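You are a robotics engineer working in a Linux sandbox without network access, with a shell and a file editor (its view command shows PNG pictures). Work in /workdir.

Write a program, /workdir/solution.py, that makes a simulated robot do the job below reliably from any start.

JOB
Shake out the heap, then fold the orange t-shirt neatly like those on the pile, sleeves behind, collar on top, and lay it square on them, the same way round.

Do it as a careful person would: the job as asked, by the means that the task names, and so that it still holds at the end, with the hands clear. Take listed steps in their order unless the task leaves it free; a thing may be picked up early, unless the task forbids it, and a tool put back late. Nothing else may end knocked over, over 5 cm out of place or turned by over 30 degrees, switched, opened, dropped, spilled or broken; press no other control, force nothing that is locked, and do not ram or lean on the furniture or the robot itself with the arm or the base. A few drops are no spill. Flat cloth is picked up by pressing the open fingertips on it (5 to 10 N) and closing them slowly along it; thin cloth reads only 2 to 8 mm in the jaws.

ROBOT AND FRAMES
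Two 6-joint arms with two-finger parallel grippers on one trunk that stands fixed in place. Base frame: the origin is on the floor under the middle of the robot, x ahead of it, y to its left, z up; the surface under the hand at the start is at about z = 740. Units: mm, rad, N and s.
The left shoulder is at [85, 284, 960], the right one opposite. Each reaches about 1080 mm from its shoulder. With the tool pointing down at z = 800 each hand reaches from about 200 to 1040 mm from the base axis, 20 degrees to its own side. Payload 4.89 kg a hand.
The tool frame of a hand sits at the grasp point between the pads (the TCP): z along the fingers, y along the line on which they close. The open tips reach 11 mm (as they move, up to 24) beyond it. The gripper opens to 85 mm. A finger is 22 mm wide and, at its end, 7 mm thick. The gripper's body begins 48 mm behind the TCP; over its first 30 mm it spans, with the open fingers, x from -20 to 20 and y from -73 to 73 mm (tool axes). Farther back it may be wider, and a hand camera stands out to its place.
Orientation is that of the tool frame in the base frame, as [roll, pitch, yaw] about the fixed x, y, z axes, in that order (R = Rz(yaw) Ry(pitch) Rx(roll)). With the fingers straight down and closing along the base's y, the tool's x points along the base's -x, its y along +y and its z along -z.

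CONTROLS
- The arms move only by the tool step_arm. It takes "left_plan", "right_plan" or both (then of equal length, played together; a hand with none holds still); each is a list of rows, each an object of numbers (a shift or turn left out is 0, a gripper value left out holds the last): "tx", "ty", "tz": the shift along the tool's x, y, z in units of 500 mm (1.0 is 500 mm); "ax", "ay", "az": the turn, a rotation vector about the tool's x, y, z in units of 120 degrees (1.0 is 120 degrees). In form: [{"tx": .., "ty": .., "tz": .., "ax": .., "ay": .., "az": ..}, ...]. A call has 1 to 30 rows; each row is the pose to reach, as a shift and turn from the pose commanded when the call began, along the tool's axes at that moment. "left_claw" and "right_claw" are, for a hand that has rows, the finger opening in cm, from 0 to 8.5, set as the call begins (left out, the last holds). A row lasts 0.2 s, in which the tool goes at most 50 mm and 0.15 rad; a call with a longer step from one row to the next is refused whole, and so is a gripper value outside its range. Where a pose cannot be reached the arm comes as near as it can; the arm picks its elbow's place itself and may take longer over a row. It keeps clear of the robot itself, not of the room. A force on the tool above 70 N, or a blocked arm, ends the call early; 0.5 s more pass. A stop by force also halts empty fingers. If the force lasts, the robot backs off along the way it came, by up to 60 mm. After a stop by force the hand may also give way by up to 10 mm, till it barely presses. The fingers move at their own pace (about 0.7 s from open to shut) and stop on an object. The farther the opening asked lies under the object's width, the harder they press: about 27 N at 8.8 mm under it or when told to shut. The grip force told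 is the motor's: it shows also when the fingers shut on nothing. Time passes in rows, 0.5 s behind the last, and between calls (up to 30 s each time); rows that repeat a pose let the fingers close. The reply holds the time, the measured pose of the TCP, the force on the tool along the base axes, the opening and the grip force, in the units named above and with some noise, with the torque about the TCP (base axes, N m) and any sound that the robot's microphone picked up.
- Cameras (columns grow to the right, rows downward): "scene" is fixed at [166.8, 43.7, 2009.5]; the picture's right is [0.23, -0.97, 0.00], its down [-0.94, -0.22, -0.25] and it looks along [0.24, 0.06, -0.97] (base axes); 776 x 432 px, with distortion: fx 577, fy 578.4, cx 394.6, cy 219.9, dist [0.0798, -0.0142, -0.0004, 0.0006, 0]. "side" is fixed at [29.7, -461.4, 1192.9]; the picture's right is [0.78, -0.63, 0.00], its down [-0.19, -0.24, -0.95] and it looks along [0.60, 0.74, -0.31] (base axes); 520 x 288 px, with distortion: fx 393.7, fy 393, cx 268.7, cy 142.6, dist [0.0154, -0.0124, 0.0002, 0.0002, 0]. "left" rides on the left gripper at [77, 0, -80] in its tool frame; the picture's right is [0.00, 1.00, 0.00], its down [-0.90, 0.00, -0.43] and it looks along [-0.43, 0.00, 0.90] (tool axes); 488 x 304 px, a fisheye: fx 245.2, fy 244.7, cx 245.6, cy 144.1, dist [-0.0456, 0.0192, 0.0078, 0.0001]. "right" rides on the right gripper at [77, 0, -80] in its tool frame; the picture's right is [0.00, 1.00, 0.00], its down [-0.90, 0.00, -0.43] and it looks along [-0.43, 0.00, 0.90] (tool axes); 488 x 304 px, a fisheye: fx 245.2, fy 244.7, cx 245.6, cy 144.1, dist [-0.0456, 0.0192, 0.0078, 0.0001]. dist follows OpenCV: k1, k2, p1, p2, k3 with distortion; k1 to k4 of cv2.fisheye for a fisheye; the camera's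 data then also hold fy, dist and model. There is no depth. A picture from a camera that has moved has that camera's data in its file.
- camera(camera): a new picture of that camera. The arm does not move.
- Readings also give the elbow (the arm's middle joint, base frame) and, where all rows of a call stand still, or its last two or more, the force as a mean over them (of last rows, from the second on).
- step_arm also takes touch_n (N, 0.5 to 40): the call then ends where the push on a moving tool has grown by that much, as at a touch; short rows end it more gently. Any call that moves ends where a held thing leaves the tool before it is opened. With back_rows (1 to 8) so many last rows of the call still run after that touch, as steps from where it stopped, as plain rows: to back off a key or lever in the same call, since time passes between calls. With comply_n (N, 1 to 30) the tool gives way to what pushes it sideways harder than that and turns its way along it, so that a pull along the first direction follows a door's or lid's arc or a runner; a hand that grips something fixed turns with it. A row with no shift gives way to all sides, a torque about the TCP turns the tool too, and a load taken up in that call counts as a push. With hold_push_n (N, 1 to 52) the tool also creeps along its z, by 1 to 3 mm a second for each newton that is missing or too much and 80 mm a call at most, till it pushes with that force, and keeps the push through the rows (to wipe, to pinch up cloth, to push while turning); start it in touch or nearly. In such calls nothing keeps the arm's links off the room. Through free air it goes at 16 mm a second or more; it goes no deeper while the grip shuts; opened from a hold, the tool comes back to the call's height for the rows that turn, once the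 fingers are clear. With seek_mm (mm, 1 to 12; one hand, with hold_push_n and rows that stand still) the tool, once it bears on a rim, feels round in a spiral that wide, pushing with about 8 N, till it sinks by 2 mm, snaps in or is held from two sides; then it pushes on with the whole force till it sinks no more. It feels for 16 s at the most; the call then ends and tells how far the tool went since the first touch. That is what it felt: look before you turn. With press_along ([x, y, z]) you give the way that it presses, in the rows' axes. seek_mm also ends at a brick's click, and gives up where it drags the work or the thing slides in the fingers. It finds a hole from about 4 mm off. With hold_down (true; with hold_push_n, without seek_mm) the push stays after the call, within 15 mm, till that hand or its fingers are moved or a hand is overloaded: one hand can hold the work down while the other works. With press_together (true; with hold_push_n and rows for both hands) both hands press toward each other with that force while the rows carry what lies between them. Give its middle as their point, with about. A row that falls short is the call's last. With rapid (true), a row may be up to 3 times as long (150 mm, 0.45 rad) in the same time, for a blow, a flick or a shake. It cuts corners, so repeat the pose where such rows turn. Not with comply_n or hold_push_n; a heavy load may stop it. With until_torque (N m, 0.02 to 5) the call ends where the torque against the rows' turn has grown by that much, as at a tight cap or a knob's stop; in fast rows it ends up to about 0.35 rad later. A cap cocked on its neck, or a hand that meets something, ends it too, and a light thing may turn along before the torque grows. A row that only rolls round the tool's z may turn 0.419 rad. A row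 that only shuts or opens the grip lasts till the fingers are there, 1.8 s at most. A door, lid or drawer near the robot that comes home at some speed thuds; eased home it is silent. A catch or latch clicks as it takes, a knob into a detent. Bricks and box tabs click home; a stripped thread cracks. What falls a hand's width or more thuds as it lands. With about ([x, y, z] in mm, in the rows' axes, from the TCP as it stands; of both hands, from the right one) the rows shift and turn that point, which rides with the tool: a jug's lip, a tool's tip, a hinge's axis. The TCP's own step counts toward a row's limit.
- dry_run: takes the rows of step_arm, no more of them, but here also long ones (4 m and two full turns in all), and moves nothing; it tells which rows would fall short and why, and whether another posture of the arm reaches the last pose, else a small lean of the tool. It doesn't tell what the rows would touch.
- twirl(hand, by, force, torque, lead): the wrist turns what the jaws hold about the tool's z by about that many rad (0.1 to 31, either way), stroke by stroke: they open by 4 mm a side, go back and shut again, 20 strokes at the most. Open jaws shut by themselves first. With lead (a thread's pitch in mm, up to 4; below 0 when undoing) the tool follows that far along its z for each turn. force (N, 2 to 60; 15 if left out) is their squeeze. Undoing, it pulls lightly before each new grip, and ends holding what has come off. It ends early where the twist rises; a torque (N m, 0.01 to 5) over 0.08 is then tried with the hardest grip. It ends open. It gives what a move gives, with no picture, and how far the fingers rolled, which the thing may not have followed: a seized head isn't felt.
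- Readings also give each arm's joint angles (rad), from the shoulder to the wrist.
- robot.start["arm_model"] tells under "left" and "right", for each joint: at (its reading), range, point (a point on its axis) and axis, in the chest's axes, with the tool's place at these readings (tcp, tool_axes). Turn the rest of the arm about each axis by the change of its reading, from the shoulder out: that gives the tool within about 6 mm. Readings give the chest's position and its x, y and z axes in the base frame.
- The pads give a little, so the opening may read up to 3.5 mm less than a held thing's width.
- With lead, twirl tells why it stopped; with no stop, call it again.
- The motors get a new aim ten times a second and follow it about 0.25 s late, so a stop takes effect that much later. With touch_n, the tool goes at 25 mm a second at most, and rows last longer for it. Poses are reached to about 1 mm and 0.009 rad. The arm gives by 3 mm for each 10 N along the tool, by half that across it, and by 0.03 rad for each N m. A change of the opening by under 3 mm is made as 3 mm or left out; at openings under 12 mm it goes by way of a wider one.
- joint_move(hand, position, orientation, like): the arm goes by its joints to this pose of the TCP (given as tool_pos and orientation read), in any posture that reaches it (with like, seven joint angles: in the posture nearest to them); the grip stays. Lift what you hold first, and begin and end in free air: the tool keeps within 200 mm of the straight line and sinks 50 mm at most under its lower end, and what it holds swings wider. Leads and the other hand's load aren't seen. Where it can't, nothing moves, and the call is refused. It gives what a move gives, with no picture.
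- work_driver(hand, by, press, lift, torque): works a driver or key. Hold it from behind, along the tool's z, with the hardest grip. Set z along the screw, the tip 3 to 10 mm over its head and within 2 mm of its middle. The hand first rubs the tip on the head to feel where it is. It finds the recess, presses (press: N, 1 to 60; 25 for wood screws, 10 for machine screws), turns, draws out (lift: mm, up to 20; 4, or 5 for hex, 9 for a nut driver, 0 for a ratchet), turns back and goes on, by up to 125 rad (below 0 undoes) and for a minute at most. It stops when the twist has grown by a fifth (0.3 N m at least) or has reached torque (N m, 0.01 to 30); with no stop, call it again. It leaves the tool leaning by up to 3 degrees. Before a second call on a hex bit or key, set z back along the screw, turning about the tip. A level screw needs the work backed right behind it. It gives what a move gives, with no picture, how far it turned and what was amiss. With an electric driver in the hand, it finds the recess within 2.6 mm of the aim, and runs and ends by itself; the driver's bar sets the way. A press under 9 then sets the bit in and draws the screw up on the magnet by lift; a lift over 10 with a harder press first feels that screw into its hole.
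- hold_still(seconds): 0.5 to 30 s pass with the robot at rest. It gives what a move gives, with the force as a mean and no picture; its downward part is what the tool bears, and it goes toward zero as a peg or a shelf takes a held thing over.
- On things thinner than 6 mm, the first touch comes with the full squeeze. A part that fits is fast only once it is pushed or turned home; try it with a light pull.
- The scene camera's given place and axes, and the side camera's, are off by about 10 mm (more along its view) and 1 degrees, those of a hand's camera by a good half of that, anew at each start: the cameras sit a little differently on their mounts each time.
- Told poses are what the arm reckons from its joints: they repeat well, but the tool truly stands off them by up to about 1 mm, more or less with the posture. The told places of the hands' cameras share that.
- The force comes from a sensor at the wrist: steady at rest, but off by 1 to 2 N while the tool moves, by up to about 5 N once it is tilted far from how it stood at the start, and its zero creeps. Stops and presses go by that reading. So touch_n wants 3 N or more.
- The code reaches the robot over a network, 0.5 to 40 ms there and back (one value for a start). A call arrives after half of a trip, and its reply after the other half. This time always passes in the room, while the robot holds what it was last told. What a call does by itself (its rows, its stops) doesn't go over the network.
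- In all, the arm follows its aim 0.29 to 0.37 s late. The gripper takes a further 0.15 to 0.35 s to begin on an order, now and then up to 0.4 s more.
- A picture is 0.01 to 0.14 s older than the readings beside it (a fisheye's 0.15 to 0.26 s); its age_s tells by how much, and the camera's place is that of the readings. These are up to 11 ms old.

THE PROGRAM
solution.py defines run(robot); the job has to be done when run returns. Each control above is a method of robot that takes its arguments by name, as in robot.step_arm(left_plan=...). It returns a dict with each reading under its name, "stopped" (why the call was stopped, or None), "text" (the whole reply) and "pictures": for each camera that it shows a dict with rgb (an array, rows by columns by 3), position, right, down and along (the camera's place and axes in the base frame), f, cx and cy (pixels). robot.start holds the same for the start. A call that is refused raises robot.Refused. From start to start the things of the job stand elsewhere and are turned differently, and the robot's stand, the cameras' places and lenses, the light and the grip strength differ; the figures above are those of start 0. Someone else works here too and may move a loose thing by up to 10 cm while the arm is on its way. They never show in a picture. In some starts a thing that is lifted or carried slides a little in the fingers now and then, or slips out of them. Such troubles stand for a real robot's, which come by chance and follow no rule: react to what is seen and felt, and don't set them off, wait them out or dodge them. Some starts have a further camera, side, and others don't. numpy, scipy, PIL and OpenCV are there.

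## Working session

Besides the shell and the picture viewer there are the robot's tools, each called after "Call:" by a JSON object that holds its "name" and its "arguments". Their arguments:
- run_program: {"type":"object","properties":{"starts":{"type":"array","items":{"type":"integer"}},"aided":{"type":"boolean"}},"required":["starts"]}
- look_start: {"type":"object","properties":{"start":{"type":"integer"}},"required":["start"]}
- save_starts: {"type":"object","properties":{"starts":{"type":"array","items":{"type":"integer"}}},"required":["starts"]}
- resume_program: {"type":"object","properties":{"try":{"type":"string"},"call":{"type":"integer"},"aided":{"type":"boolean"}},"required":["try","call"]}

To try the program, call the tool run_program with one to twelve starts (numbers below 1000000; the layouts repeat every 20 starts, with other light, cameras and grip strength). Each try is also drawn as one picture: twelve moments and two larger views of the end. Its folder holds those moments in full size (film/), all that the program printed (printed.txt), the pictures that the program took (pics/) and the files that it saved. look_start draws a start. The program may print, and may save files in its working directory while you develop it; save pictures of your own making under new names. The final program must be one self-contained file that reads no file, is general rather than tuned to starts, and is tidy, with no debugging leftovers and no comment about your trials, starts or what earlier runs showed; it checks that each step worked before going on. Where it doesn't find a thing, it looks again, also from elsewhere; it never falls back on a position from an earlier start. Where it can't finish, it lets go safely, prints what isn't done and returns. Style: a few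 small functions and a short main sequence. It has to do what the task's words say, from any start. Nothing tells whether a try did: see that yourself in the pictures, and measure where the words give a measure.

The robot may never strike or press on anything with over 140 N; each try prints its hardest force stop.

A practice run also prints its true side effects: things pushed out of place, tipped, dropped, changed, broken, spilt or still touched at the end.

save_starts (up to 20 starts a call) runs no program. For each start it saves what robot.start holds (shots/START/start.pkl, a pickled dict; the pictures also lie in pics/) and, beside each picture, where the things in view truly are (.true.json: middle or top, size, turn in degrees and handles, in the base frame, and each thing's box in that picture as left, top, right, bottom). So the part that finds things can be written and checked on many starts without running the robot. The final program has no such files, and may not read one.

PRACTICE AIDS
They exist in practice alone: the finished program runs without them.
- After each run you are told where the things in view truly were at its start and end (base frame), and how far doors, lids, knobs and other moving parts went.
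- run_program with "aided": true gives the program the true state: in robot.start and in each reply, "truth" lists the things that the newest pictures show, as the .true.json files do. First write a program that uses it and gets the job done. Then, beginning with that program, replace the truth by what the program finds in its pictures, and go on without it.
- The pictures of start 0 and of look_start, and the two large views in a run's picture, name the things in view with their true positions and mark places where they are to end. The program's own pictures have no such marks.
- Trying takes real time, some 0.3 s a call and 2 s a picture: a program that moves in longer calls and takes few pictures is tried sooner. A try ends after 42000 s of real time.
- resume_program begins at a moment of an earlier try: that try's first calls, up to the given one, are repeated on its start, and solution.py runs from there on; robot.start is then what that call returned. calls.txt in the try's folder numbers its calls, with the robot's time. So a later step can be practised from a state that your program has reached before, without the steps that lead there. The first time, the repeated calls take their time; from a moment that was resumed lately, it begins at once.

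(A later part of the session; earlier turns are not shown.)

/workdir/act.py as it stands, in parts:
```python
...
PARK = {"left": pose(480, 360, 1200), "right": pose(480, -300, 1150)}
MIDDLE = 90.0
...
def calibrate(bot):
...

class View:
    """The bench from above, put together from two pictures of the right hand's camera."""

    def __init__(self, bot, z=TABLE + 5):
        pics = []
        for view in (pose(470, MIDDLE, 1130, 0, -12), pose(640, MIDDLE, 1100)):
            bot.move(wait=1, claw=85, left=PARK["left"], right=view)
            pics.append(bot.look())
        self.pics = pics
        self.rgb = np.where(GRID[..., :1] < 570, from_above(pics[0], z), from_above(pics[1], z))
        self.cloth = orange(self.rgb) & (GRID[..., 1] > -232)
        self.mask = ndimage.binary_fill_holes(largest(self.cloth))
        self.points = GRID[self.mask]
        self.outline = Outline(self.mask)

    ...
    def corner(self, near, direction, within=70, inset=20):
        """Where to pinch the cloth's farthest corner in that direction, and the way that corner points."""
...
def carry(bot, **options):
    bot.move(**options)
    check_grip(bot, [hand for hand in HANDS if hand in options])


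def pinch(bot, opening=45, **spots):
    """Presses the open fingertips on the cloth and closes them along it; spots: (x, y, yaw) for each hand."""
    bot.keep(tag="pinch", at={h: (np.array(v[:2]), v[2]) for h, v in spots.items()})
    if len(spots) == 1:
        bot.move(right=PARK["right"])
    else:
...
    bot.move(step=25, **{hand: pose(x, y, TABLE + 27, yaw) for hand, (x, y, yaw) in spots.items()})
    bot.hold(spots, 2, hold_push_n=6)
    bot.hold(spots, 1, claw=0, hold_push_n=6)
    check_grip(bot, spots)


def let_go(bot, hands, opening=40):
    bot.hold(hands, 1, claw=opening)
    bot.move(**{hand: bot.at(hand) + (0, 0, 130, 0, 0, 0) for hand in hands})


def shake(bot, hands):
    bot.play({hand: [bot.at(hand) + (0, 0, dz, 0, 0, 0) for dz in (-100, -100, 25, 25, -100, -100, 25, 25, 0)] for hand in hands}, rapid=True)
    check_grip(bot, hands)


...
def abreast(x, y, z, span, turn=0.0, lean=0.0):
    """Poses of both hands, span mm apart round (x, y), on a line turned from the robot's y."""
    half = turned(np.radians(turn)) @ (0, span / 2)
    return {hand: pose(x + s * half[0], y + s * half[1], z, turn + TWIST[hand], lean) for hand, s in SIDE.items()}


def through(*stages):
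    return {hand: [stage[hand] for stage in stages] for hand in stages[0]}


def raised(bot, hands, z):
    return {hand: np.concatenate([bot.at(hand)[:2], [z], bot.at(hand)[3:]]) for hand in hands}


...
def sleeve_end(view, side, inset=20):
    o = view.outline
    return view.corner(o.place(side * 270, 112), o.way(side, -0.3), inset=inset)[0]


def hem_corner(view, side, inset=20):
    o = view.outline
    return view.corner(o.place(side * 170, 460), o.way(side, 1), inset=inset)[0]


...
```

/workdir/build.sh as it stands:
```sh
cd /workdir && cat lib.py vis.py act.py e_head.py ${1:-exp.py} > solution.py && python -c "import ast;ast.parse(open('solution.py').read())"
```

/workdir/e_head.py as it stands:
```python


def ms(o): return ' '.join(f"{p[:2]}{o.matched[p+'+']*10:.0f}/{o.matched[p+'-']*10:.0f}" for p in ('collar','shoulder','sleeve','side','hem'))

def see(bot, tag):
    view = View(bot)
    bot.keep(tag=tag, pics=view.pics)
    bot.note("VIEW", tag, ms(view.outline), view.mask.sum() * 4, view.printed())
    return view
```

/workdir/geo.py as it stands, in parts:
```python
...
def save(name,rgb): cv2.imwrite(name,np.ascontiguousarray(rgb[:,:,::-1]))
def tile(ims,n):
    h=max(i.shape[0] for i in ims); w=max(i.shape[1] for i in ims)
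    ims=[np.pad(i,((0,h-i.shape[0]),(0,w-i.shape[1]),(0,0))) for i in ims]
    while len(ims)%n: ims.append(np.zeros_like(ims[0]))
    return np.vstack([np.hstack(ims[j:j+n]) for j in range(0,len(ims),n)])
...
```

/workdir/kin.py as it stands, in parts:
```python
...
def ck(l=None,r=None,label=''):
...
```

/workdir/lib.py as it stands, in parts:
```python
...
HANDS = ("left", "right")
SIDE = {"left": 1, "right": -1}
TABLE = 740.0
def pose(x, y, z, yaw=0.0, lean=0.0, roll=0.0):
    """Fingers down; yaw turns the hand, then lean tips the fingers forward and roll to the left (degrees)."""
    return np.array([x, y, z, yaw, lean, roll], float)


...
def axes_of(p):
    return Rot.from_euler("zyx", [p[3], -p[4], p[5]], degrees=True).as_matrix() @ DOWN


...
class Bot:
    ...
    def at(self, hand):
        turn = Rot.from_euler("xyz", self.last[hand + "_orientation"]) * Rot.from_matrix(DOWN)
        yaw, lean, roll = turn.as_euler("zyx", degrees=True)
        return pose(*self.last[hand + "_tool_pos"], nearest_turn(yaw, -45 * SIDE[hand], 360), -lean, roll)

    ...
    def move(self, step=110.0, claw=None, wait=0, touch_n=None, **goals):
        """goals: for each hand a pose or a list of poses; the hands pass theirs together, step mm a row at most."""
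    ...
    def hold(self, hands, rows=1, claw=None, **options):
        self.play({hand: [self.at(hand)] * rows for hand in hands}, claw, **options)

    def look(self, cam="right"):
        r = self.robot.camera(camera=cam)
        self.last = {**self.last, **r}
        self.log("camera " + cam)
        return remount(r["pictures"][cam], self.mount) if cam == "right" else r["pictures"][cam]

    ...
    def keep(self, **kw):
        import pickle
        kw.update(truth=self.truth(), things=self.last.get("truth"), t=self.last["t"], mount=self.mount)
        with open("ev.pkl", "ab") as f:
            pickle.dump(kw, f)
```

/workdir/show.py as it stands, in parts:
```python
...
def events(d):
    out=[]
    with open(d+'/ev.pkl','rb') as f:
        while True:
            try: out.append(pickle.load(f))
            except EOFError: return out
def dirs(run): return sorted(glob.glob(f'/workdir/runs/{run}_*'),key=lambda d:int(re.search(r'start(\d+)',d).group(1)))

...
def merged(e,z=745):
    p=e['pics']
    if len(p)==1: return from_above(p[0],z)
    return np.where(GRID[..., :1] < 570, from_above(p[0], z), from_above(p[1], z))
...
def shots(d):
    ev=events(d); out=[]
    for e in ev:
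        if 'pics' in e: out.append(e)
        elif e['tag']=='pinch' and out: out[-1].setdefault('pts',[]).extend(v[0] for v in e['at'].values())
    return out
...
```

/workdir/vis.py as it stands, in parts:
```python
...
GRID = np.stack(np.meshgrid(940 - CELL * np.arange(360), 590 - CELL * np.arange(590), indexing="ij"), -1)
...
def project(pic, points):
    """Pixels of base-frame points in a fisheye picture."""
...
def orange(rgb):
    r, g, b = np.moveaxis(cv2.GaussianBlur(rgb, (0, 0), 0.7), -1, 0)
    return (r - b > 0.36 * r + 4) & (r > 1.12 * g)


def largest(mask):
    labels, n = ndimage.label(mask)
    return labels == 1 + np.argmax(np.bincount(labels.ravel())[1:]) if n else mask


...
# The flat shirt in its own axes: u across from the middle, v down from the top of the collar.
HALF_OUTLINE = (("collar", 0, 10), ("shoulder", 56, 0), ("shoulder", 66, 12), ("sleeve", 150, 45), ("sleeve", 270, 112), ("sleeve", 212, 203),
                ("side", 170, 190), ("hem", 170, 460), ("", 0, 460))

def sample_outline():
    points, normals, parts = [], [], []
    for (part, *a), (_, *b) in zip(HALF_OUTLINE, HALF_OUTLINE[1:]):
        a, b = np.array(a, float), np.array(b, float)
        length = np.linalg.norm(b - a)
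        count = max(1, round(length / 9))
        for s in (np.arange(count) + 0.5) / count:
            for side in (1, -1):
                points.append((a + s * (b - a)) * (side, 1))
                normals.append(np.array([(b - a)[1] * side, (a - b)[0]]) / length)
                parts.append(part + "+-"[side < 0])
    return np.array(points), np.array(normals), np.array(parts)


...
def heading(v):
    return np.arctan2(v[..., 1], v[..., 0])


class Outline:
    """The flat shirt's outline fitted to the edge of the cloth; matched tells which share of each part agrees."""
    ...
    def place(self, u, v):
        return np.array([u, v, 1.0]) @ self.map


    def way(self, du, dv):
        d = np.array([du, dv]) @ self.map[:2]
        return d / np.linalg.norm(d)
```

Call:
{"name": "resume_program", "arguments": {"try": "007_start3", "call": 147, "aided": true}}

```text
start 3: the program crashed; ended at 285 s after 51 calls; force stops 0; side effects: none; picture: runs/008_start3/film.png
truly, at the start (base frame, mm): orange t-shirt middle [491.0, 87.0, 772.0], its own corners (two of the hem, then the upper outer ends) [[428.0, 97.0, 741.0], [502.0, 84.0, 741.0], [573.0, -1.0, 741.0], [440.0, 20.0, 741.0]], the middle of its top edge [538.0, -22.0, 743.0], 18% lying open; folded orange t-shirt middle [456.0, -334.0, 800.0], turned -85.0 degrees; folded orange t-shirt middle [462.0, -336.0, 779.0], turned -84.0 degrees; folded orange t-shirt middle [468.0, -332.0, 758.0], turned -87.0 degrees; shirt board middle [461.0, -337.0, 744.0], turned -86.0 degrees
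truly, at the end (base frame, mm): orange t-shirt middle [615.0, 62.0, 745.0], its own corners (two of the hem, then the upper outer ends) [[477.0, 279.0, 761.0], [764.0, 267.0, 752.0], [844.0, -71.0, 741.0], [339.0, 10.0, 743.0]], the middle of its top edge [580.0, -141.0, 742.0], 87% lying open
Traceback (most recent call last):
  File "solution.py", line 500, in run
    lay_by(bot, view, [hem_corner(view, 1, 15), hem_corner(view, -1, 15)], 340, 460, 0, 30)
    ~~~~~~^^^^^^^^^^^^^^^^^^^^^^^^^^^^^^^^^^^^^^^^^^^^^^^^^^^^^^^^^^^^^^^^^^^^^^^^^^^^^^^^^
  File "solution.py", line 440, in lay_by
    pinch(bot, opening, left=(*left, turn + TWIST["left"]), right=(*right, turn + TWIST["right"]))
    ~~~~~^^^^^^^^^^^^^^^^^^^^^^^^^^^^^^^^^^^^^^^^^^^^^^^^^^^^^^^^^^^^^^^^^^^^^^^^^^^^^^^^^^^^^^^^^
  File "solution.py", line 355, in pinch
    check_grip(bot, spots)
    ~~~~~~~~~~^^^^^^^^^^^^
  File "solution.py", line 336, in check_grip
    raise Lost
<run_path>.Lost
```

```bash
cd /workdir; cat > raw.py <<'E'
from show import *
d=dirs(sys.argv[1])[int(sys.argv[2]) if len(sys.argv)>2 else 0]
ims=[]
for e in events(d):
    for p in e.get('raw',[]):
        im=cv2.resize(np.ascontiguousarray(p['rgb']),(488,300),interpolation=cv2.INTER_AREA); cv2.putText(im,e['tag'],(4,14),0,.5,(255,0,255),1); ims.append(im)
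save('view/b.png',tile(ims,int(sys.argv[3]) if len(sys.argv)>3 else 3))
E
python show.py 008 1.5; python raw.py 008; grep -E "VIEW|lay_by|stretched|hold_push|stopped" runs/008_start3/log.txt | cut -c1-220
```

```text
VIEW before co8/7 sh9/9 sl6/8 si6/3 he4/3 149832 0.0
lay_by 26.912461888286273 False 0.0 278.380067949761
[  39.3s t=253.1] step 2 None {'hold_push_n': 6}  | l [634, 279, 766, -63, 0, 0] F[-0.9, 0.5, 6.4] w30.0 | r [760, 30, 767, 117, 0, 0] F[-0.5, -0.7, 5.3] w30.0
[ 118.5s t=258.7] step 1 0 {'hold_push_n': 6}  | l [634, 279, 767, -63, 0, 0] F[-1.3, 0.1, 6.2] w4.0 | r [759, 31, 768, 117, 0, 0] F[-1.0, -0.2, 6.1] w3.6
stretched 378.2
VIEW flank co8/9 sh9/9 sl7/9 si2/7 he5/5 157816 0.0
lay_by 83.37042026838802 False 0.0 251.30888828984988
[ 277.0s t=283.7] step 2 None {'hold_push_n': 6}  | l [491, 320, 1003, -3, 0, 0] F[-0.3, -0.7, 0.3] w30.0 | r [714, 201, 924, -5, 1, 0] F[0.0, -0.3, 0.6] w30.0
[ 278.0s t=285.2] step 1 0 {'hold_push_n': 6}  | l [490, 320, 1002, -3, 0, 0] F[-0.6, -0.4, 0.1] w0.0 | r [714, 201, 921, -5, 1, 0] F[0.0, -0.3, 0.4] w0.0
```

View /workdir/view/a.png

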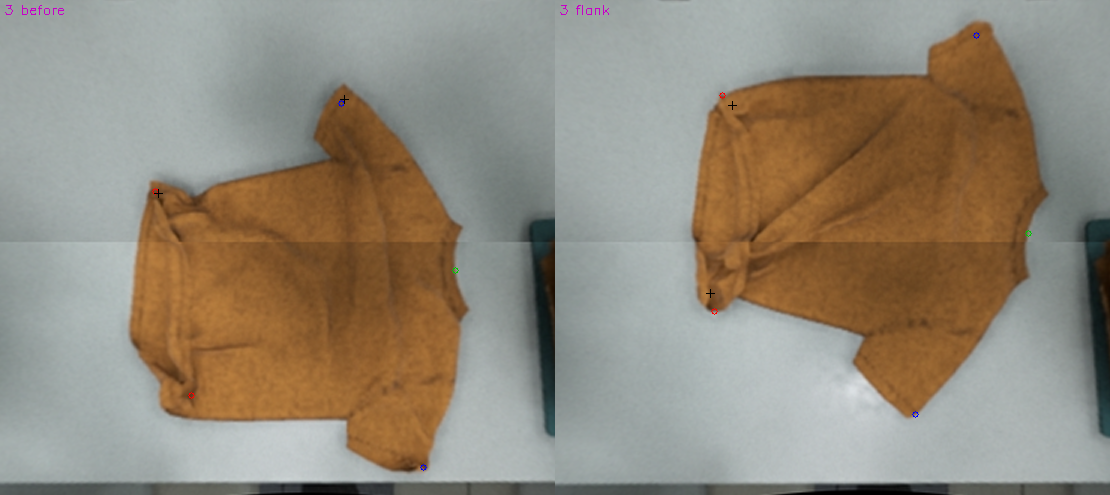

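View /workdir/view/b.png

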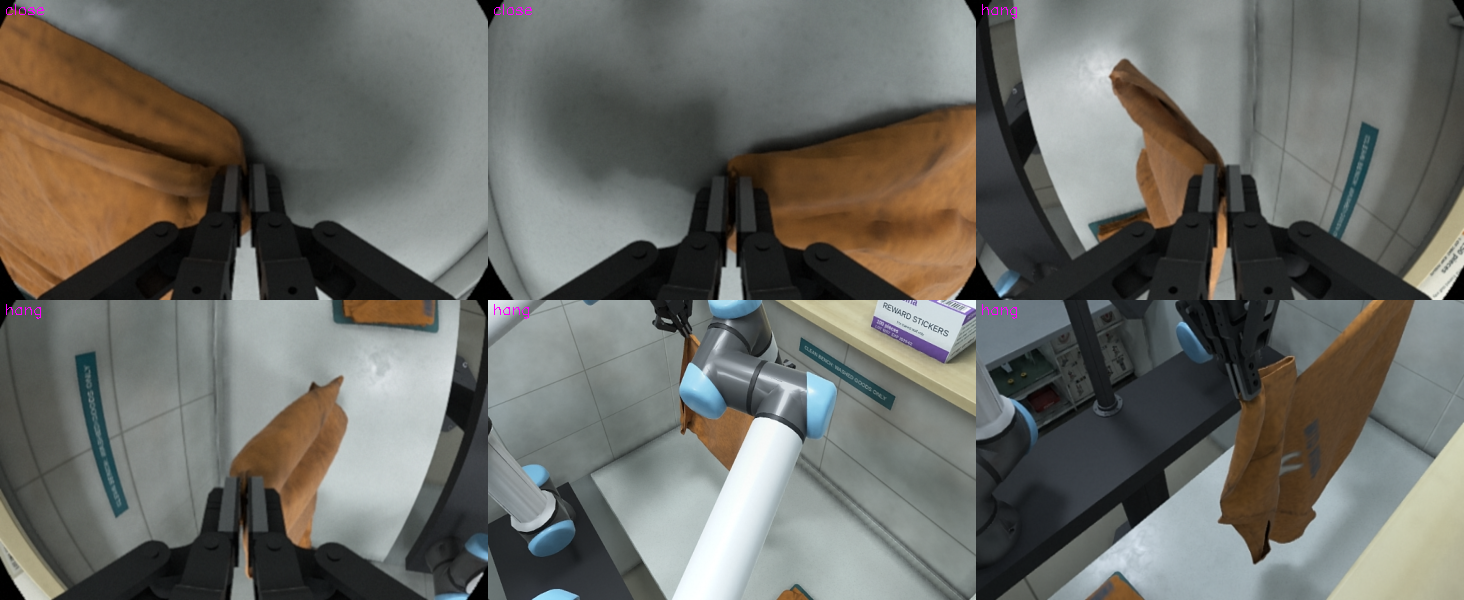

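```bash
cd /workdir && grep -vE "^   " runs/008_start3/log.txt | tail -7 | cut -c1-260; tail -9 runs/008_start3/calls.txt; python - <<'E'
from kin import *
ck((491,320,1003,-3),(714,201,924,-5))
ck((491,290,767,-3),(745,260,767,-5))
for l,r in [((339,10,767,-10),(844,-71,767,-10)),((339,10,767,10),(844,-71,767,170)),((844,-71,767,0),(339,10,767,0)),((844,-71,767,0,25),(339,10,767,0))]: ck(l,r)
E
```

```text
VIEW flank co8/9 sh9/9 sl7/9 si2/7 he5/5 157816 0.0
lay_by 83.37042026838802 False 0.0 251.30888828984988
[ 273.8s t=279.6] step 2 None {'rapid': True}  | l [480, 361, 1200, 0, 0, 0] F[-0.6, -0.6, -0.7] w85.2 | r [695, 172, 1001, -3, 0, 0] F[0.0, -0.8, 0.2] w84.8
[ 274.8s t=281.2] step 4 30 {'rapid': True}  | l [487, 335, 1103, -2, 0, 0] F[-0.6, 0.3, -0.1] w30.0 | r [704, 185, 985, -4, 0, 0] F[0.3, 0.2, -0.5] w30.0
[ 275.8s t=282.6] step 14 None {'rapid': True}  | l [491, 320, 1007, -3, 0, 0] F[0.3, 0.2, 0.1] w30.0 | r [714, 201, 929, -5, 1, 0] F[0.1, -0.3, -0.4] w30.0
[ 277.0s t=283.7] step 2 None {'hold_push_n': 6}  | l [491, 320, 1003, -3, 0, 0] F[-0.3, -0.7, 0.3] w30.0 | r [714, 201, 924, -5, 1, 0] F[0.0, -0.3, 0.6] w30.0
[ 278.0s t=285.2] step 1 0 {'hold_push_n': 6}  | l [490, 320, 1002, -3, 0, 0] F[-0.6, -0.4, 0.1] w0.0 | r [714, 201, 921, -5, 1, 0] F[0.0, -0.3, 0.4] w0.0
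190 277.0 s step_arm
191 277.0 s camera
192 278.3 s step_arm
193 278.3 s camera
194 279.6 s step_arm
195 281.2 s step_arm
196 282.6 s step_arm
197 283.7 s step_arm
198 285.2 s step_arm
 l[491, 320, 1003, -3, 0, 0] el2.04 r[714, 201, 924, -5, 0, 0] el0.00 LIM[3] mutual(124, 'grip', 'cam')
 l[491, 290, 767, -3, 0, 0] el2.30 r[745, 260, 767, -5, 0, 0] el0.00 ERR31 LIM[3] mutual(98, 'w3', 'cam')
 l[339, 10, 767, -10, 0, 0] el2.18 r[844, -71, 767, -10, 0, 0] el0.82 mutual(86, 'w3', 'elbow')
 l[339, 10, 767, 10, 0, 0] el2.18 r[844, -71, 767, 170, 0, 0] el0.82 back(-8, 'cam') mutual(86, 'w3', 'elbow')
 l[844, -71, 767, 0, 0, 0] el0.05 LIM[3] r[339, 10, 767, 0, 0, 0] el2.13 mutual(-36, 'elbow', 'w3')
 l[844, -71, 767, 0, 25, 0] el0.89 r[339, 10, 767, 0, 0, 0] el2.13 mutual(16, 'elbow', 'w3')
```

```bash
cd /workdir
sed -n 120,127p runs/006_start3/calls.txt
cat > e_flank.py <<'E'

def run(robot):
    bot = Bot(robot)
    calibrate(bot)
    view = see(bot, "before")
    for k, towards in enumerate((False, True, True)):
        left, right = sorted([hem_corner(view, 1, 15), hem_corner(view, -1, 15)], key=lambda p: -p[1])
        turn = np.degrees(heading(left - right)) - 90
        pinch(bot, 30, left=(*left, turn - 90), right=(*right, turn + 90))
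        span = 315
        carry(bot, **through(raised(bot, HANDS, 900), abreast(560, MIDDLE, 1150, span, turn / 2, 10), abreast(560, MIDDLE, 1330, span, lean=20)))
        bot.keep(tag="hang", raw=[bot.look(c) for c in ("side",)])
        shake(bot, HANDS)
        bot.keep(tag="shaken", raw=[bot.look(c) for c in ("side", "right")])
        if towards:
            path = abreast(700, MIDDLE, 1290, span, lean=30), abreast(790, MIDDLE, 1230, span, lean=45), abreast(370, MIDDLE, TABLE + 70, span, 0, 0), abreast(320, MIDDLE, TABLE + 30, span, 0, -15)
        else:
            path = abreast(300, MIDDLE, 1240, span), abreast(720, MIDDLE, TABLE + 70, span, 0, 15), abreast(760, MIDDLE, TABLE + 30, span, 0, 15)
        carry(bot, step=60, **through(*path))
        let_go(bot, HANDS)
        view = see(bot, "hem")
E
sh build.sh e_flank.py
```

```text
120 194.0 s step_arm
121 197.7 s step_arm
122 199.2 s step_arm
123 200.2 s step_arm
124 202.1 s step_arm
125 202.1 s camera
126 203.4 s step_arm
127 203.4 s camera
```

Call:
{"name": "resume_program", "arguments": {"try": "006_start3", "call": 124, "aided": true}}

```text
start 3: the program ran to its end; ended at 299 s after 75 calls; force stops 0; side effects: none; picture: runs/009_start3/film.png
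truly, at the start (base frame, mm): orange t-shirt middle [491.0, 87.0, 772.0], its own corners (two of the hem, then the upper outer ends) [[428.0, 97.0, 741.0], [502.0, 84.0, 741.0], [573.0, -1.0, 741.0], [440.0, 20.0, 741.0]], the middle of its top edge [538.0, -22.0, 743.0], 18% lying open; folded orange t-shirt middle [456.0, -334.0, 800.0], turned -85.0 degrees; folded orange t-shirt middle [462.0, -336.0, 779.0], turned -84.0 degrees; folded orange t-shirt middle [468.0, -332.0, 758.0], turned -87.0 degrees; shirt board middle [461.0, -337.0, 744.0], turned -86.0 degrees
truly, at the end (base frame, mm): orange t-shirt middle [508.0, 71.0, 746.0], its own corners (two of the hem, then the upper outer ends) [[319.0, 264.0, 751.0], [315.0, -55.0, 750.0], [577.0, -110.0, 741.0], [608.0, 265.0, 741.0]], the middle of its top edge [722.0, 48.0, 742.0], 83% lying open
```

```bash
cd /workdir; python show.py 009 1.2; python raw.py 009; grep -E "VIEW|stopped" runs/009_start3/log.txt | cut -c1-220; python - <<'E'
import cv2,numpy as np
a=cv2.imread('view/a.png'); b=cv2.imread('view/b.png'); b=cv2.resize(b,None,fx=.7,fy=.7,interpolation=cv2.INTER_AREA)
w=max(a.shape[1],b.shape[1]); cv2.imwrite('view/a.png',np.vstack([np.pad(i,((0,0),(0,w-i.shape[1]),(0,0))) for i in (a,b)]))
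E
```

```text
VIEW before co0/0 sh1/0 sl1/4 si8/9 he7/10 141492 0.0
VIEW hem co8/8 sh9/9 sl1/4 si8/9 he8/9 161220 0.0
VIEW hem co8/8 sh9/8 sl8/0 si9/9 he9/7 155664 8748.0
VIEW hem co9/8 sh9/9 sl2/1 si9/9 he9/7 150896 8760.0
```

View /workdir/view/a.png

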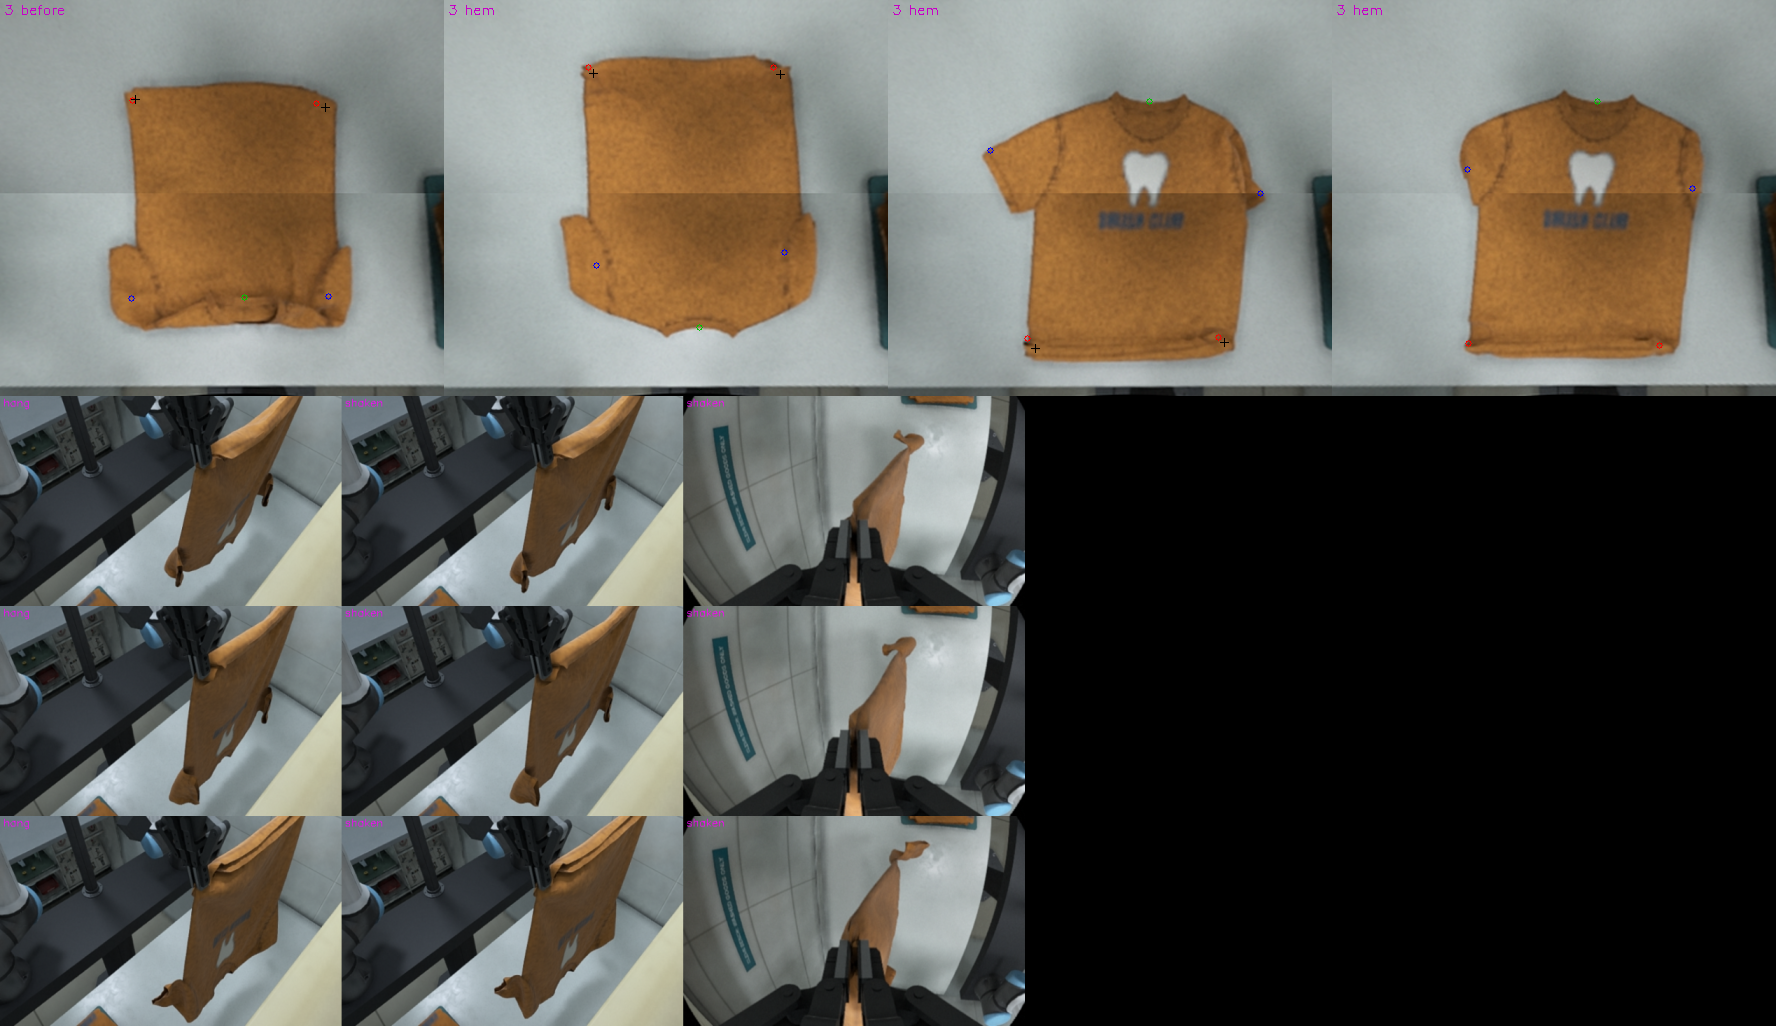

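```bash
cd /workdir
grep -n camera runs/009_start3/calls.txt | sed -n '27,36p' | tr '\n' ' '; python - <<'E'
from kin import *
print('L side folds')
for l,r in [((750,250,767,-90),(400,290,767,90)),((750,250,767,-90),(400,350,767,90)),((750,250,767,-90),(400,350,767,0)),((750,140,800,-90),(400,60,900,90)),((750,140,780,-90,0,-40),(400,40,780,90,0,-40)),
  ((400,-170,767,-90),(750,-70,767,90)),((400,130,780,-90,0,40),(750,40,780,90,0,40))]: ck(l,r)
print('S half fold, left far')
for y in (-150,90,320):
  for yl,yr in ((-90,90),(-170,0),(0,0)): ck((655,y,780,yl),(485,y,780,yr))
print('right far')
for y in (-150,90,290):
  for yl,yr in ((-90,90),(0,170)): ck((485,y,780,yl),(655,y,780,yr))
print('pile')
for x in (320,650):
  for yl,yr in ((0,0),(-90,90)):
    for z in (830,1070): ck((x,-250,z,yl,0,-15),(x,-420,z,yr,0,-15))
E
```

```text
130:130 206.9 s camera 132:132 208.6 s camera 134:134 210.4 s camera 136:136 212.1 s camera 138:138 213.8 s camera 140:140 215.1 s camera 142:142 216.8 s camera 144:144 218.4 s camera 146:146 219.5 s camera 148:148 220.8 s camera L side folds
 l[750, 250, 767, -90, 0, 0] el1.49 r[400, 290, 767, 90, 0, 0] el1.19 mutual(85, 'upper', 'w2')
 l[750, 250, 767, -90, 0, 0] el1.49 r[400, 350, 767, 90, 0, 0] el0.92 mutual(71, 'upper', 'w2')
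 l[750, 250, 767, -90, 0, 0] el1.49 r[400, 350, 767, 0, 0, 0] el0.92 mutual(71, 'upper', 'w2')
 l[750, 140, 800, -90, 0, 0] el1.35 r[400, 60, 900, 90, 0, 0] el1.81 mutual(62, 'elbow', 'w3')
 l[750, 140, 780, -90, 0, -40] el1.54 r[400, 40, 780, 90, 0, -40] el1.46 mutual(116, 'upper', 'w2')
 l[400, -170, 767, -90, 0, 0] el1.60 r[750, -70, 767, 90, 0, 0] el1.25 mutual(95, 'w3', 'upper')
 l[400, 130, 780, -90, 0, 40] el1.95 r[750, 40, 780, 90, 0, 40] el1.33 mutual(150, 'w3', 'elbow')
S half fold, left far
 l[655, -150, 780, -90, 0, 0] el1.01 r[485, -150, 780, 90, 0, 0] el2.15 mutual(14, 'w2', 'w2')
 l[655, -150, 780, -170, 0, 0] el1.01 r[485, -150, 780, 0, 0, 0] el2.15 mutual(14, 'w2', 'w2')
 l[655, -150, 780, 0, 0, 0] el1.01 r[485, -150, 780, 0, 0, 0] el2.15 mutual(14, 'w2', 'w2')
 l[655, 90, 780, -90, 0, 0] el1.60 r[485, 90, 780, 90, 0, 0] el1.65 mutual(-18, 'w2', 'w2')
 l[655, 90, 780, -170, 0, 0] el1.60 r[485, 90, 780, 0, 0, 0] el1.65 mutual(-17, 'w2', 'w3')
 l[655, 90, 780, 0, 0, 0] el1.60 r[485, 90, 780, 0, 0, 0] el1.65 mutual(-18, 'w2', 'w2')
 l[655, 320, 780, -90, 0, 0] el1.85 r[485, 320, 780, 90, 0, 0] el0.84 mutual(-33, 'w2', 'w3')
 l[655, 320, 780, -170, 0, 0] el1.85 LIM[6] r[485, 320, 780, 0, 0, 0] el0.84 mutual(-33, 'w2', 'w3')
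 l[655, 320, 780, 0, 0, 0] el1.85 r[485, 320, 780, 0, 0, 0] el0.84 mutual(-33, 'w2', 'w3')
right far
 l[485, -150, 780, -90, 0, 0] el1.49 r[655, -150, 780, 90, 0, 0] el1.69 mutual(-25, 'w2', 'w2')
 l[485, -150, 780, 0, 0, 0] el1.49 r[655, -150, 780, 170, 0, 0] el1.69 mutual(-25, 'w2', 'w2')
 l[485, 90, 780, -90, 0, 0] el2.05 r[655, 90, 780, 90, 0, 0] el1.20 mutual(7, 'w3', 'w2')
 l[485, 90, 780, 0, 0, 0] el2.05 r[655, 90, 780, 170, 0, 0] el1.20 mutual(7, 'w3', 'w2')
 l[485, 290, 780, -90, 0, 0] el2.31 r[655, 290, 780, 90, 0, 0] el0.00 ERR2 LIM[3] mutual(25, 'grip', 'grip')
 l[485, 290, 780, 0, 0, 0] el2.31 r[655, 290, 780, 170, 0, 0] el0.00 ERR1 LIM[3] mutual(29, 'w2', 'w2')
pile
 l[320, -250, 830, 0, 0, -15] el1.65 r[320, -420, 830, 0, 0, -15] el2.75 mutual(34, 'grip', 'grip')
 l[320, -250, 1070, 0, 0, -15] el1.36 r[320, -420, 1070, 0, 0, -15] el2.23 mutual(34, 'grip', 'grip')
 l[320, -250, 830, -90, 0, -15] el1.65 r[320, -420, 830, 90, 0, -15] el2.75 mutual(73, 'w3', 'w2')
 l[320, -250, 1070, -90, 0, -15] el1.36 r[320, -420, 1070, 90, 0, -15] el2.23 mutual(73, 'w3', 'w2')
 l[650, -250, 830, 0, 0, -15] el0.86 r[650, -420, 830, 0, 0, -15] el1.86 side(34, 'w1') mutual(34, 'grip', 'grip')
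 l[650, -250, 1070, 0, 0, -15] el0.31 r[650, -420, 1070, 0, 0, -15] el1.54 side(34, 'w1') mutual(34, 'grip', 'grip')
 l[650, -250, 830, -90, 0, -15] el0.86 r[650, -420, 830, 90, 0, -15] el1.86 side(34, 'w1') mutual(79, 'w3', 'w2')
 l[650, -250, 1070, -90, 0, -15] el0.31 r[650, -420, 1070, 90, 0, -15] el1.54 side(34, 'w1') mutual(79, 'w3', 'w2')
```

```bash
cd /workdir && sed -n '148,172p' runs/009_start3/calls.txt | tr '\n' ';'; python - <<'E'
from show import *
ev=shots('runs/009_start3')
for e in ev[1:3]:
    rgb=merged(e,742); m=ndimage.binary_fill_holes(largest(orange(rgb)&(GRID[...,1]>-232))); o=Outline(m)
    print(np.round(o.map,2).tolist())
e=ev[2]
rgb=merged(e,742); m=ndimage.binary_fill_holes(largest(orange(rgb)&(GRID[...,1]>-232))); o=Outline(m)
# resample in shirt frame, rigid
u,_,vt=np.linalg.svd(o.map[:2]); R=u@vt
U,V=np.meshgrid(np.arange(-300,300,.5),np.arange(-30,490,.5))
P=np.stack([U,V],-1)@R+o.map[2]; P3=np.dstack([P,np.full(U.shape,742)])
ims=[cv2.remap(np.ascontiguousarray(p['rgb']),project(p,P3).astype(np.float32),None,cv2.INTER_CUBIC) for p in e['pics']]
im=np.where(P[...,:1]<570,ims[0],ims[1]).copy()
for a in range(-300,300,50): cv2.putText(im,str(a),((a+300)*2-10,12),0,.4,(0,0,255)); cv2.line(im,((a+300)*2,14),((a+300)*2,1040),(0,0,255),1) if a%100==0 else 0
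for a in range(0,490,50): cv2.putText(im,str(a),(0,(a+30)*2),0,.4,(0,0,255)); cv2.line(im,(25,(a+30)*2),(1200,(a+30)*2),(0,0,255),1) if a%100==0 else 0
for p in o.points: cv2.circle(im,(int((p[0]+300)*2),int((p[1]+30)*2)),1,(0,160,0),-1)
save('view/a.png',im)
E
```

```text
148 220.8 s camera;149 222.1 s step_arm;150 224.0 s step_arm;151 225.2 s step_arm;152 226.3 s step_arm;153 228.6 s step_arm;154 231.0 s step_arm;155 231.0 s camera;156 233.6 s step_arm;157 233.6 s camera;158 233.6 s camera;159 237.7 s step_arm;160 239.2 s step_arm;161 240.3 s step_arm;162 242.3 s step_arm;163 242.3 s camera;164 243.7 s step_arm;165 243.7 s camera;166 245.3 s step_arm;167 247.3 s step_arm;168 248.6 s step_arm;169 249.6 s step_arm;170 252.3 s step_arm;171 255.3 s step_arm;172 255.3 s camera;[[0.01, -1.03], [1.01, 0.05], [330.02, 63.38]]
[[0.03, 1.03], [-0.97, 0.07], [734.87, 55.47]]
```

View /workdir/view/a.png

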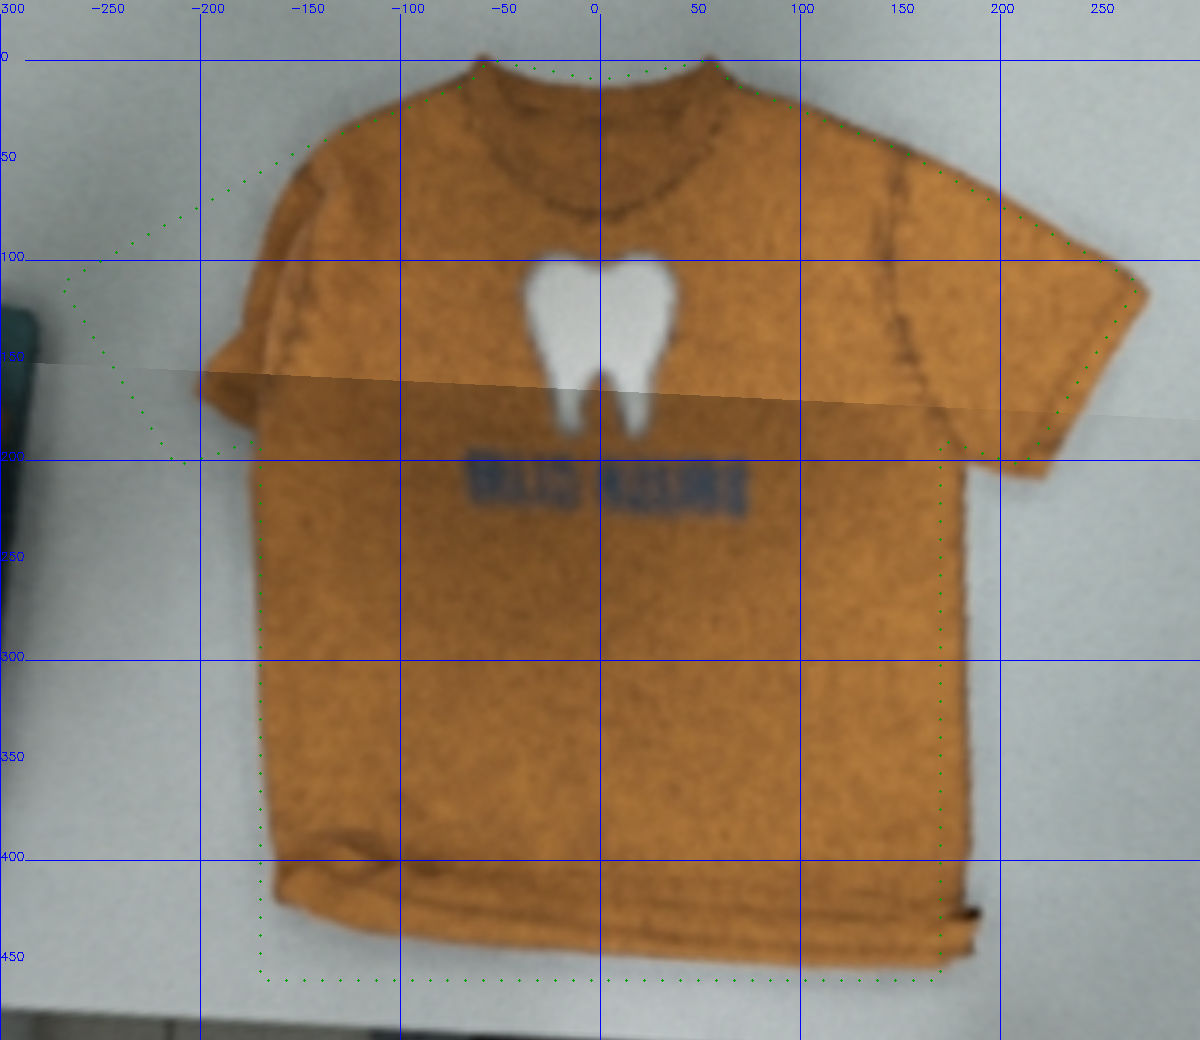

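```bash
cd /workdir && python - <<'E'
s=open('vis.py').read()
a=s.index('HALF_OUTLINE = ('); b=s.index('def sample_outline')
s=s[:a]+'''HALF_OUTLINE = (("collar", 0, 13), ("collar", 30, 10), ("shoulder", 57, 0), ("shoulder", 68, 12), ("sleeve", 150, 45), ("sleeve", 273, 116),
                ("sleeve", 222, 208), ("side", 176, 200), ("hem", 176, 472), ("", 0, 472))


'''+s[b:]
open('vis.py','w').write(s)
s=open('act.py').read()
s=s.replace("side * 270, 112","side * 273, 116").replace("side * 170, 460","side * 176, 472")
s=s.replace('''    if len(spots) == 1:
        bot.move(right=PARK["right"])
    else:
        bot.move(right=pose(*(spots["right"][:2] + bot.at("right")[:2]) / 2, 1000, spots["right"][2] / 2))
    bot.move(claw=opening, **{hand: [pose(x, y, TABLE + 170, yaw), pose(x, y, TABLE + 80, yaw)] for hand, (x, y, yaw) in spots.items()})
''','''    if len(spots) == 1:
        bot.move(right=PARK["right"])
    else:
        near = min(spots, key=lambda hand: spots[hand][0])
        if abs(spots["left"][0] - spots["right"][0]) > 150:
            bot.move(right=PARK["right"])
            bot.move(**{near: [pose(*bot.at(near)[:2], TABLE + 170, spots[near][2]), pose(*spots[near][:2], TABLE + 80, spots[near][2])]})
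        else:
            bot.move(right=pose(*(spots["right"][:2] + bot.at("right")[:2]) / 2, 1000, spots["right"][2] / 2))
    bot.move(claw=opening, **{hand: [pose(x, y, min(TABLE + 170, bot.at(hand)[2]), yaw), pose(x, y, TABLE + 80, yaw)] for hand, (x, y, yaw) in spots.items()})
''')
s=s.replace('''        pics = []
        for view in''','''        pics = []
        retreat(bot)
        for view in''')
s=s.replace('''class View:''','''def retreat(bot):
    """Where one arm reaches over the other, the far one leaves first."""
    far = max(HANDS, key=lambda hand: bot.at(hand)[0])
    near = min(HANDS, key=lambda hand: bot.at(hand)[0])
    if bot.at(far)[0] - bot.at(near)[0] > 150 and bot.at(near)[2] < 950:
        bot.move(**{far: PARK[far]})
        bot.move(**{near: [pose(450, -200 * SIDE[far], 900), PARK[near]]})


class View:''')
s=s.replace('''def let_go(bot, hands, opening=40):
    bot.hold(hands, 1, claw=opening)
    bot.move(**{hand: bot.at(hand) + (0, 0, 130, 0, 0, 0) for hand in hands})''','''def let_go(bot, hands, opening=30):
    bot.hold(hands, 1, claw=opening)
    bot.move(**{hand: bot.at(hand) + np.append(-80 * axes_of(bot.at(hand))[:, 2], (0, 0, 0)) for hand in hands})''')
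open('act.py','w').write(s)
E
cat > e_fold.py <<'E'

def flank_spots(view, side):
    """far hand at the hem, near at the sleeve"""
    o = view.outline
    s = 1 if o.way(side, 0)[1] > 0 else -1
    far, near = ("left", "right") if s > 0 else ("right", "left")
    yaw = np.degrees(heading(o.way(0, 1))) - 90 * s
    sleeve = view.corner(o.place(side * 273, 116), o.way(side, -0.2), 90, inset=16)[0]
    return s, {far: (*hem_corner(view, side, 18), yaw), near: (*sleeve, yaw)}


def fold_side(bot, view, side, half=104):
    o = view.outline
    s, spots = flank_spots(view, side)
    pinch(bot, 30, **spots)
    out = o.way(side, 0)
    paths = {}
    for hand, (x, y, yaw) in spots.items():
        p = np.array([x, y])
        reach = (p - o.place(side * half, 240)) @ out
        paths[hand] = [pose(*(p - out * reach * f), TABLE + 27 + h, yaw, 0, s * r) for f, h, r in
                       ((0.4, 0.5 * reach, 10), (1.0, 0.8 * reach, 25), (1.6, 0.45 * reach + 6, 40), (1.95, 8, 45))]
    carry(bot, step=35, **paths)
    bot.keep(tag="folded", raw=[bot.look(c) for c in ("side", "left", "right")])
    let_go(bot, HANDS)


def run(robot):
    bot = Bot(robot)
    calibrate(bot)
    view = see(bot, "before")
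    side = 1 if view.outline.way(1, 0)[1] > 0 else -1
    s, spots = flank_spots(view, side)
    pinch(bot, 30, **spots)
    carry(bot, step=30, **{h: [pose(x, y + dy, TABLE + z, yaw) for dy, z in ((20, 45), (90, 45), (110, 28))] for h, (x, y, yaw) in spots.items()})
    let_go(bot, HANDS)
    view = see(bot, "dragged")
    side = 1 if view.outline.way(1, 0)[1] > 0 else -1
    fold_side(bot, view, -side)
    v2 = see(bot, "fold1")
    fold_side(bot, view, side)
    v2 = see(bot, "fold2")
E
sh build.sh e_fold.py
```

```text
(no output)
```

Call:
{"name": "resume_program", "arguments": {"try": "009_start3", "call": 162, "aided": true}}

```text
start 3: the program ran to its end; ended at 345 s after 75 calls; force stops 0; side effects: none; picture: runs/010_start3/film.png
truly, at the start (base frame, mm): orange t-shirt middle [491.0, 87.0, 772.0], its own corners (two of the hem, then the upper outer ends) [[428.0, 97.0, 741.0], [502.0, 84.0, 741.0], [573.0, -1.0, 741.0], [440.0, 20.0, 741.0]], the middle of its top edge [538.0, -22.0, 743.0], 18% lying open; folded orange t-shirt middle [456.0, -334.0, 800.0], turned -85.0 degrees; folded orange t-shirt middle [462.0, -336.0, 779.0], turned -84.0 degrees; folded orange t-shirt middle [468.0, -332.0, 758.0], turned -87.0 degrees; shirt board middle [461.0, -337.0, 744.0], turned -86.0 degrees
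truly, at the end (base frame, mm): orange t-shirt middle [566.0, 160.0, 749.0], its own corners (two of the hem, then the upper outer ends) [[778.0, 268.0, 771.0], [785.0, 60.0, 741.0], [452.0, 34.0, 741.0], [440.0, 208.0, 749.0]], the middle of its top edge [352.0, 175.0, 742.0], 61% lying open
```

```bash
cd /workdir; cat > both.sh <<'E'
cd /workdir; python show.py $1 ${2:-1.2}; python raw.py $1 0 ${3:-4}; python - <<'P'
import cv2,numpy as np
a=cv2.imread('view/a.png'); b=cv2.imread('view/b.png'); b=cv2.resize(b,None,fx=.85,fy=.85,interpolation=cv2.INTER_AREA)
w=max(a.shape[1],b.shape[1]); cv2.imwrite('view/a.png',np.vstack([np.pad(i,((0,0),(0,w-i.shape[1]),(0,0))) for i in (a,b)]))
P
E
sh both.sh 010 1.2 3; grep -E "VIEW|stopped|step 1 0" runs/010_start3/log.txt | cut -c1-220
```

```text
VIEW before co9/9 sh9/9 sl2/4 si9/9 he8/9 162544 0.0
[  64.4s t=274.6] step 1 0 {'hold_push_n': 6}  | l [767, 242, 766, -87, 0, 0] F[-2.5, -0.1, 6.1] w4.8 | r [428, 265, 767, -87, 0, 0] F[0.8, -0.2, 6.0] w4.8
VIEW dragged co9/9 sh10/9 sl2/4 si9/9 he8/9 161884 0.0
[ 185.9s t=303.5] step 1 0 {'hold_push_n': 6}  | l [438, -1, 769, 94, 1, 0] F[1.5, -0.1, 7.2] w4.0 | r [769, 47, 767, 93, 0, 0] F[-1.6, -1.0, 5.8] w4.4
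VIEW fold1 co10/9 sh4/10 sl0/4 si7/9 he7/9 152532 0.0
[ 277.9s t=329.5] step 1 0 {'hold_push_n': 6}  | l [769, 357, 766, -87, 0, 0] F[-2.3, -0.3, 6.4] w4.8 | r [431, 380, 767, -87, 0, 0] F[2.3, -0.2, 5.1] w4.8
VIEW fold2 co0/4 sh0/8 sl0/7 si0/4 he1/5 113532 0.0
```

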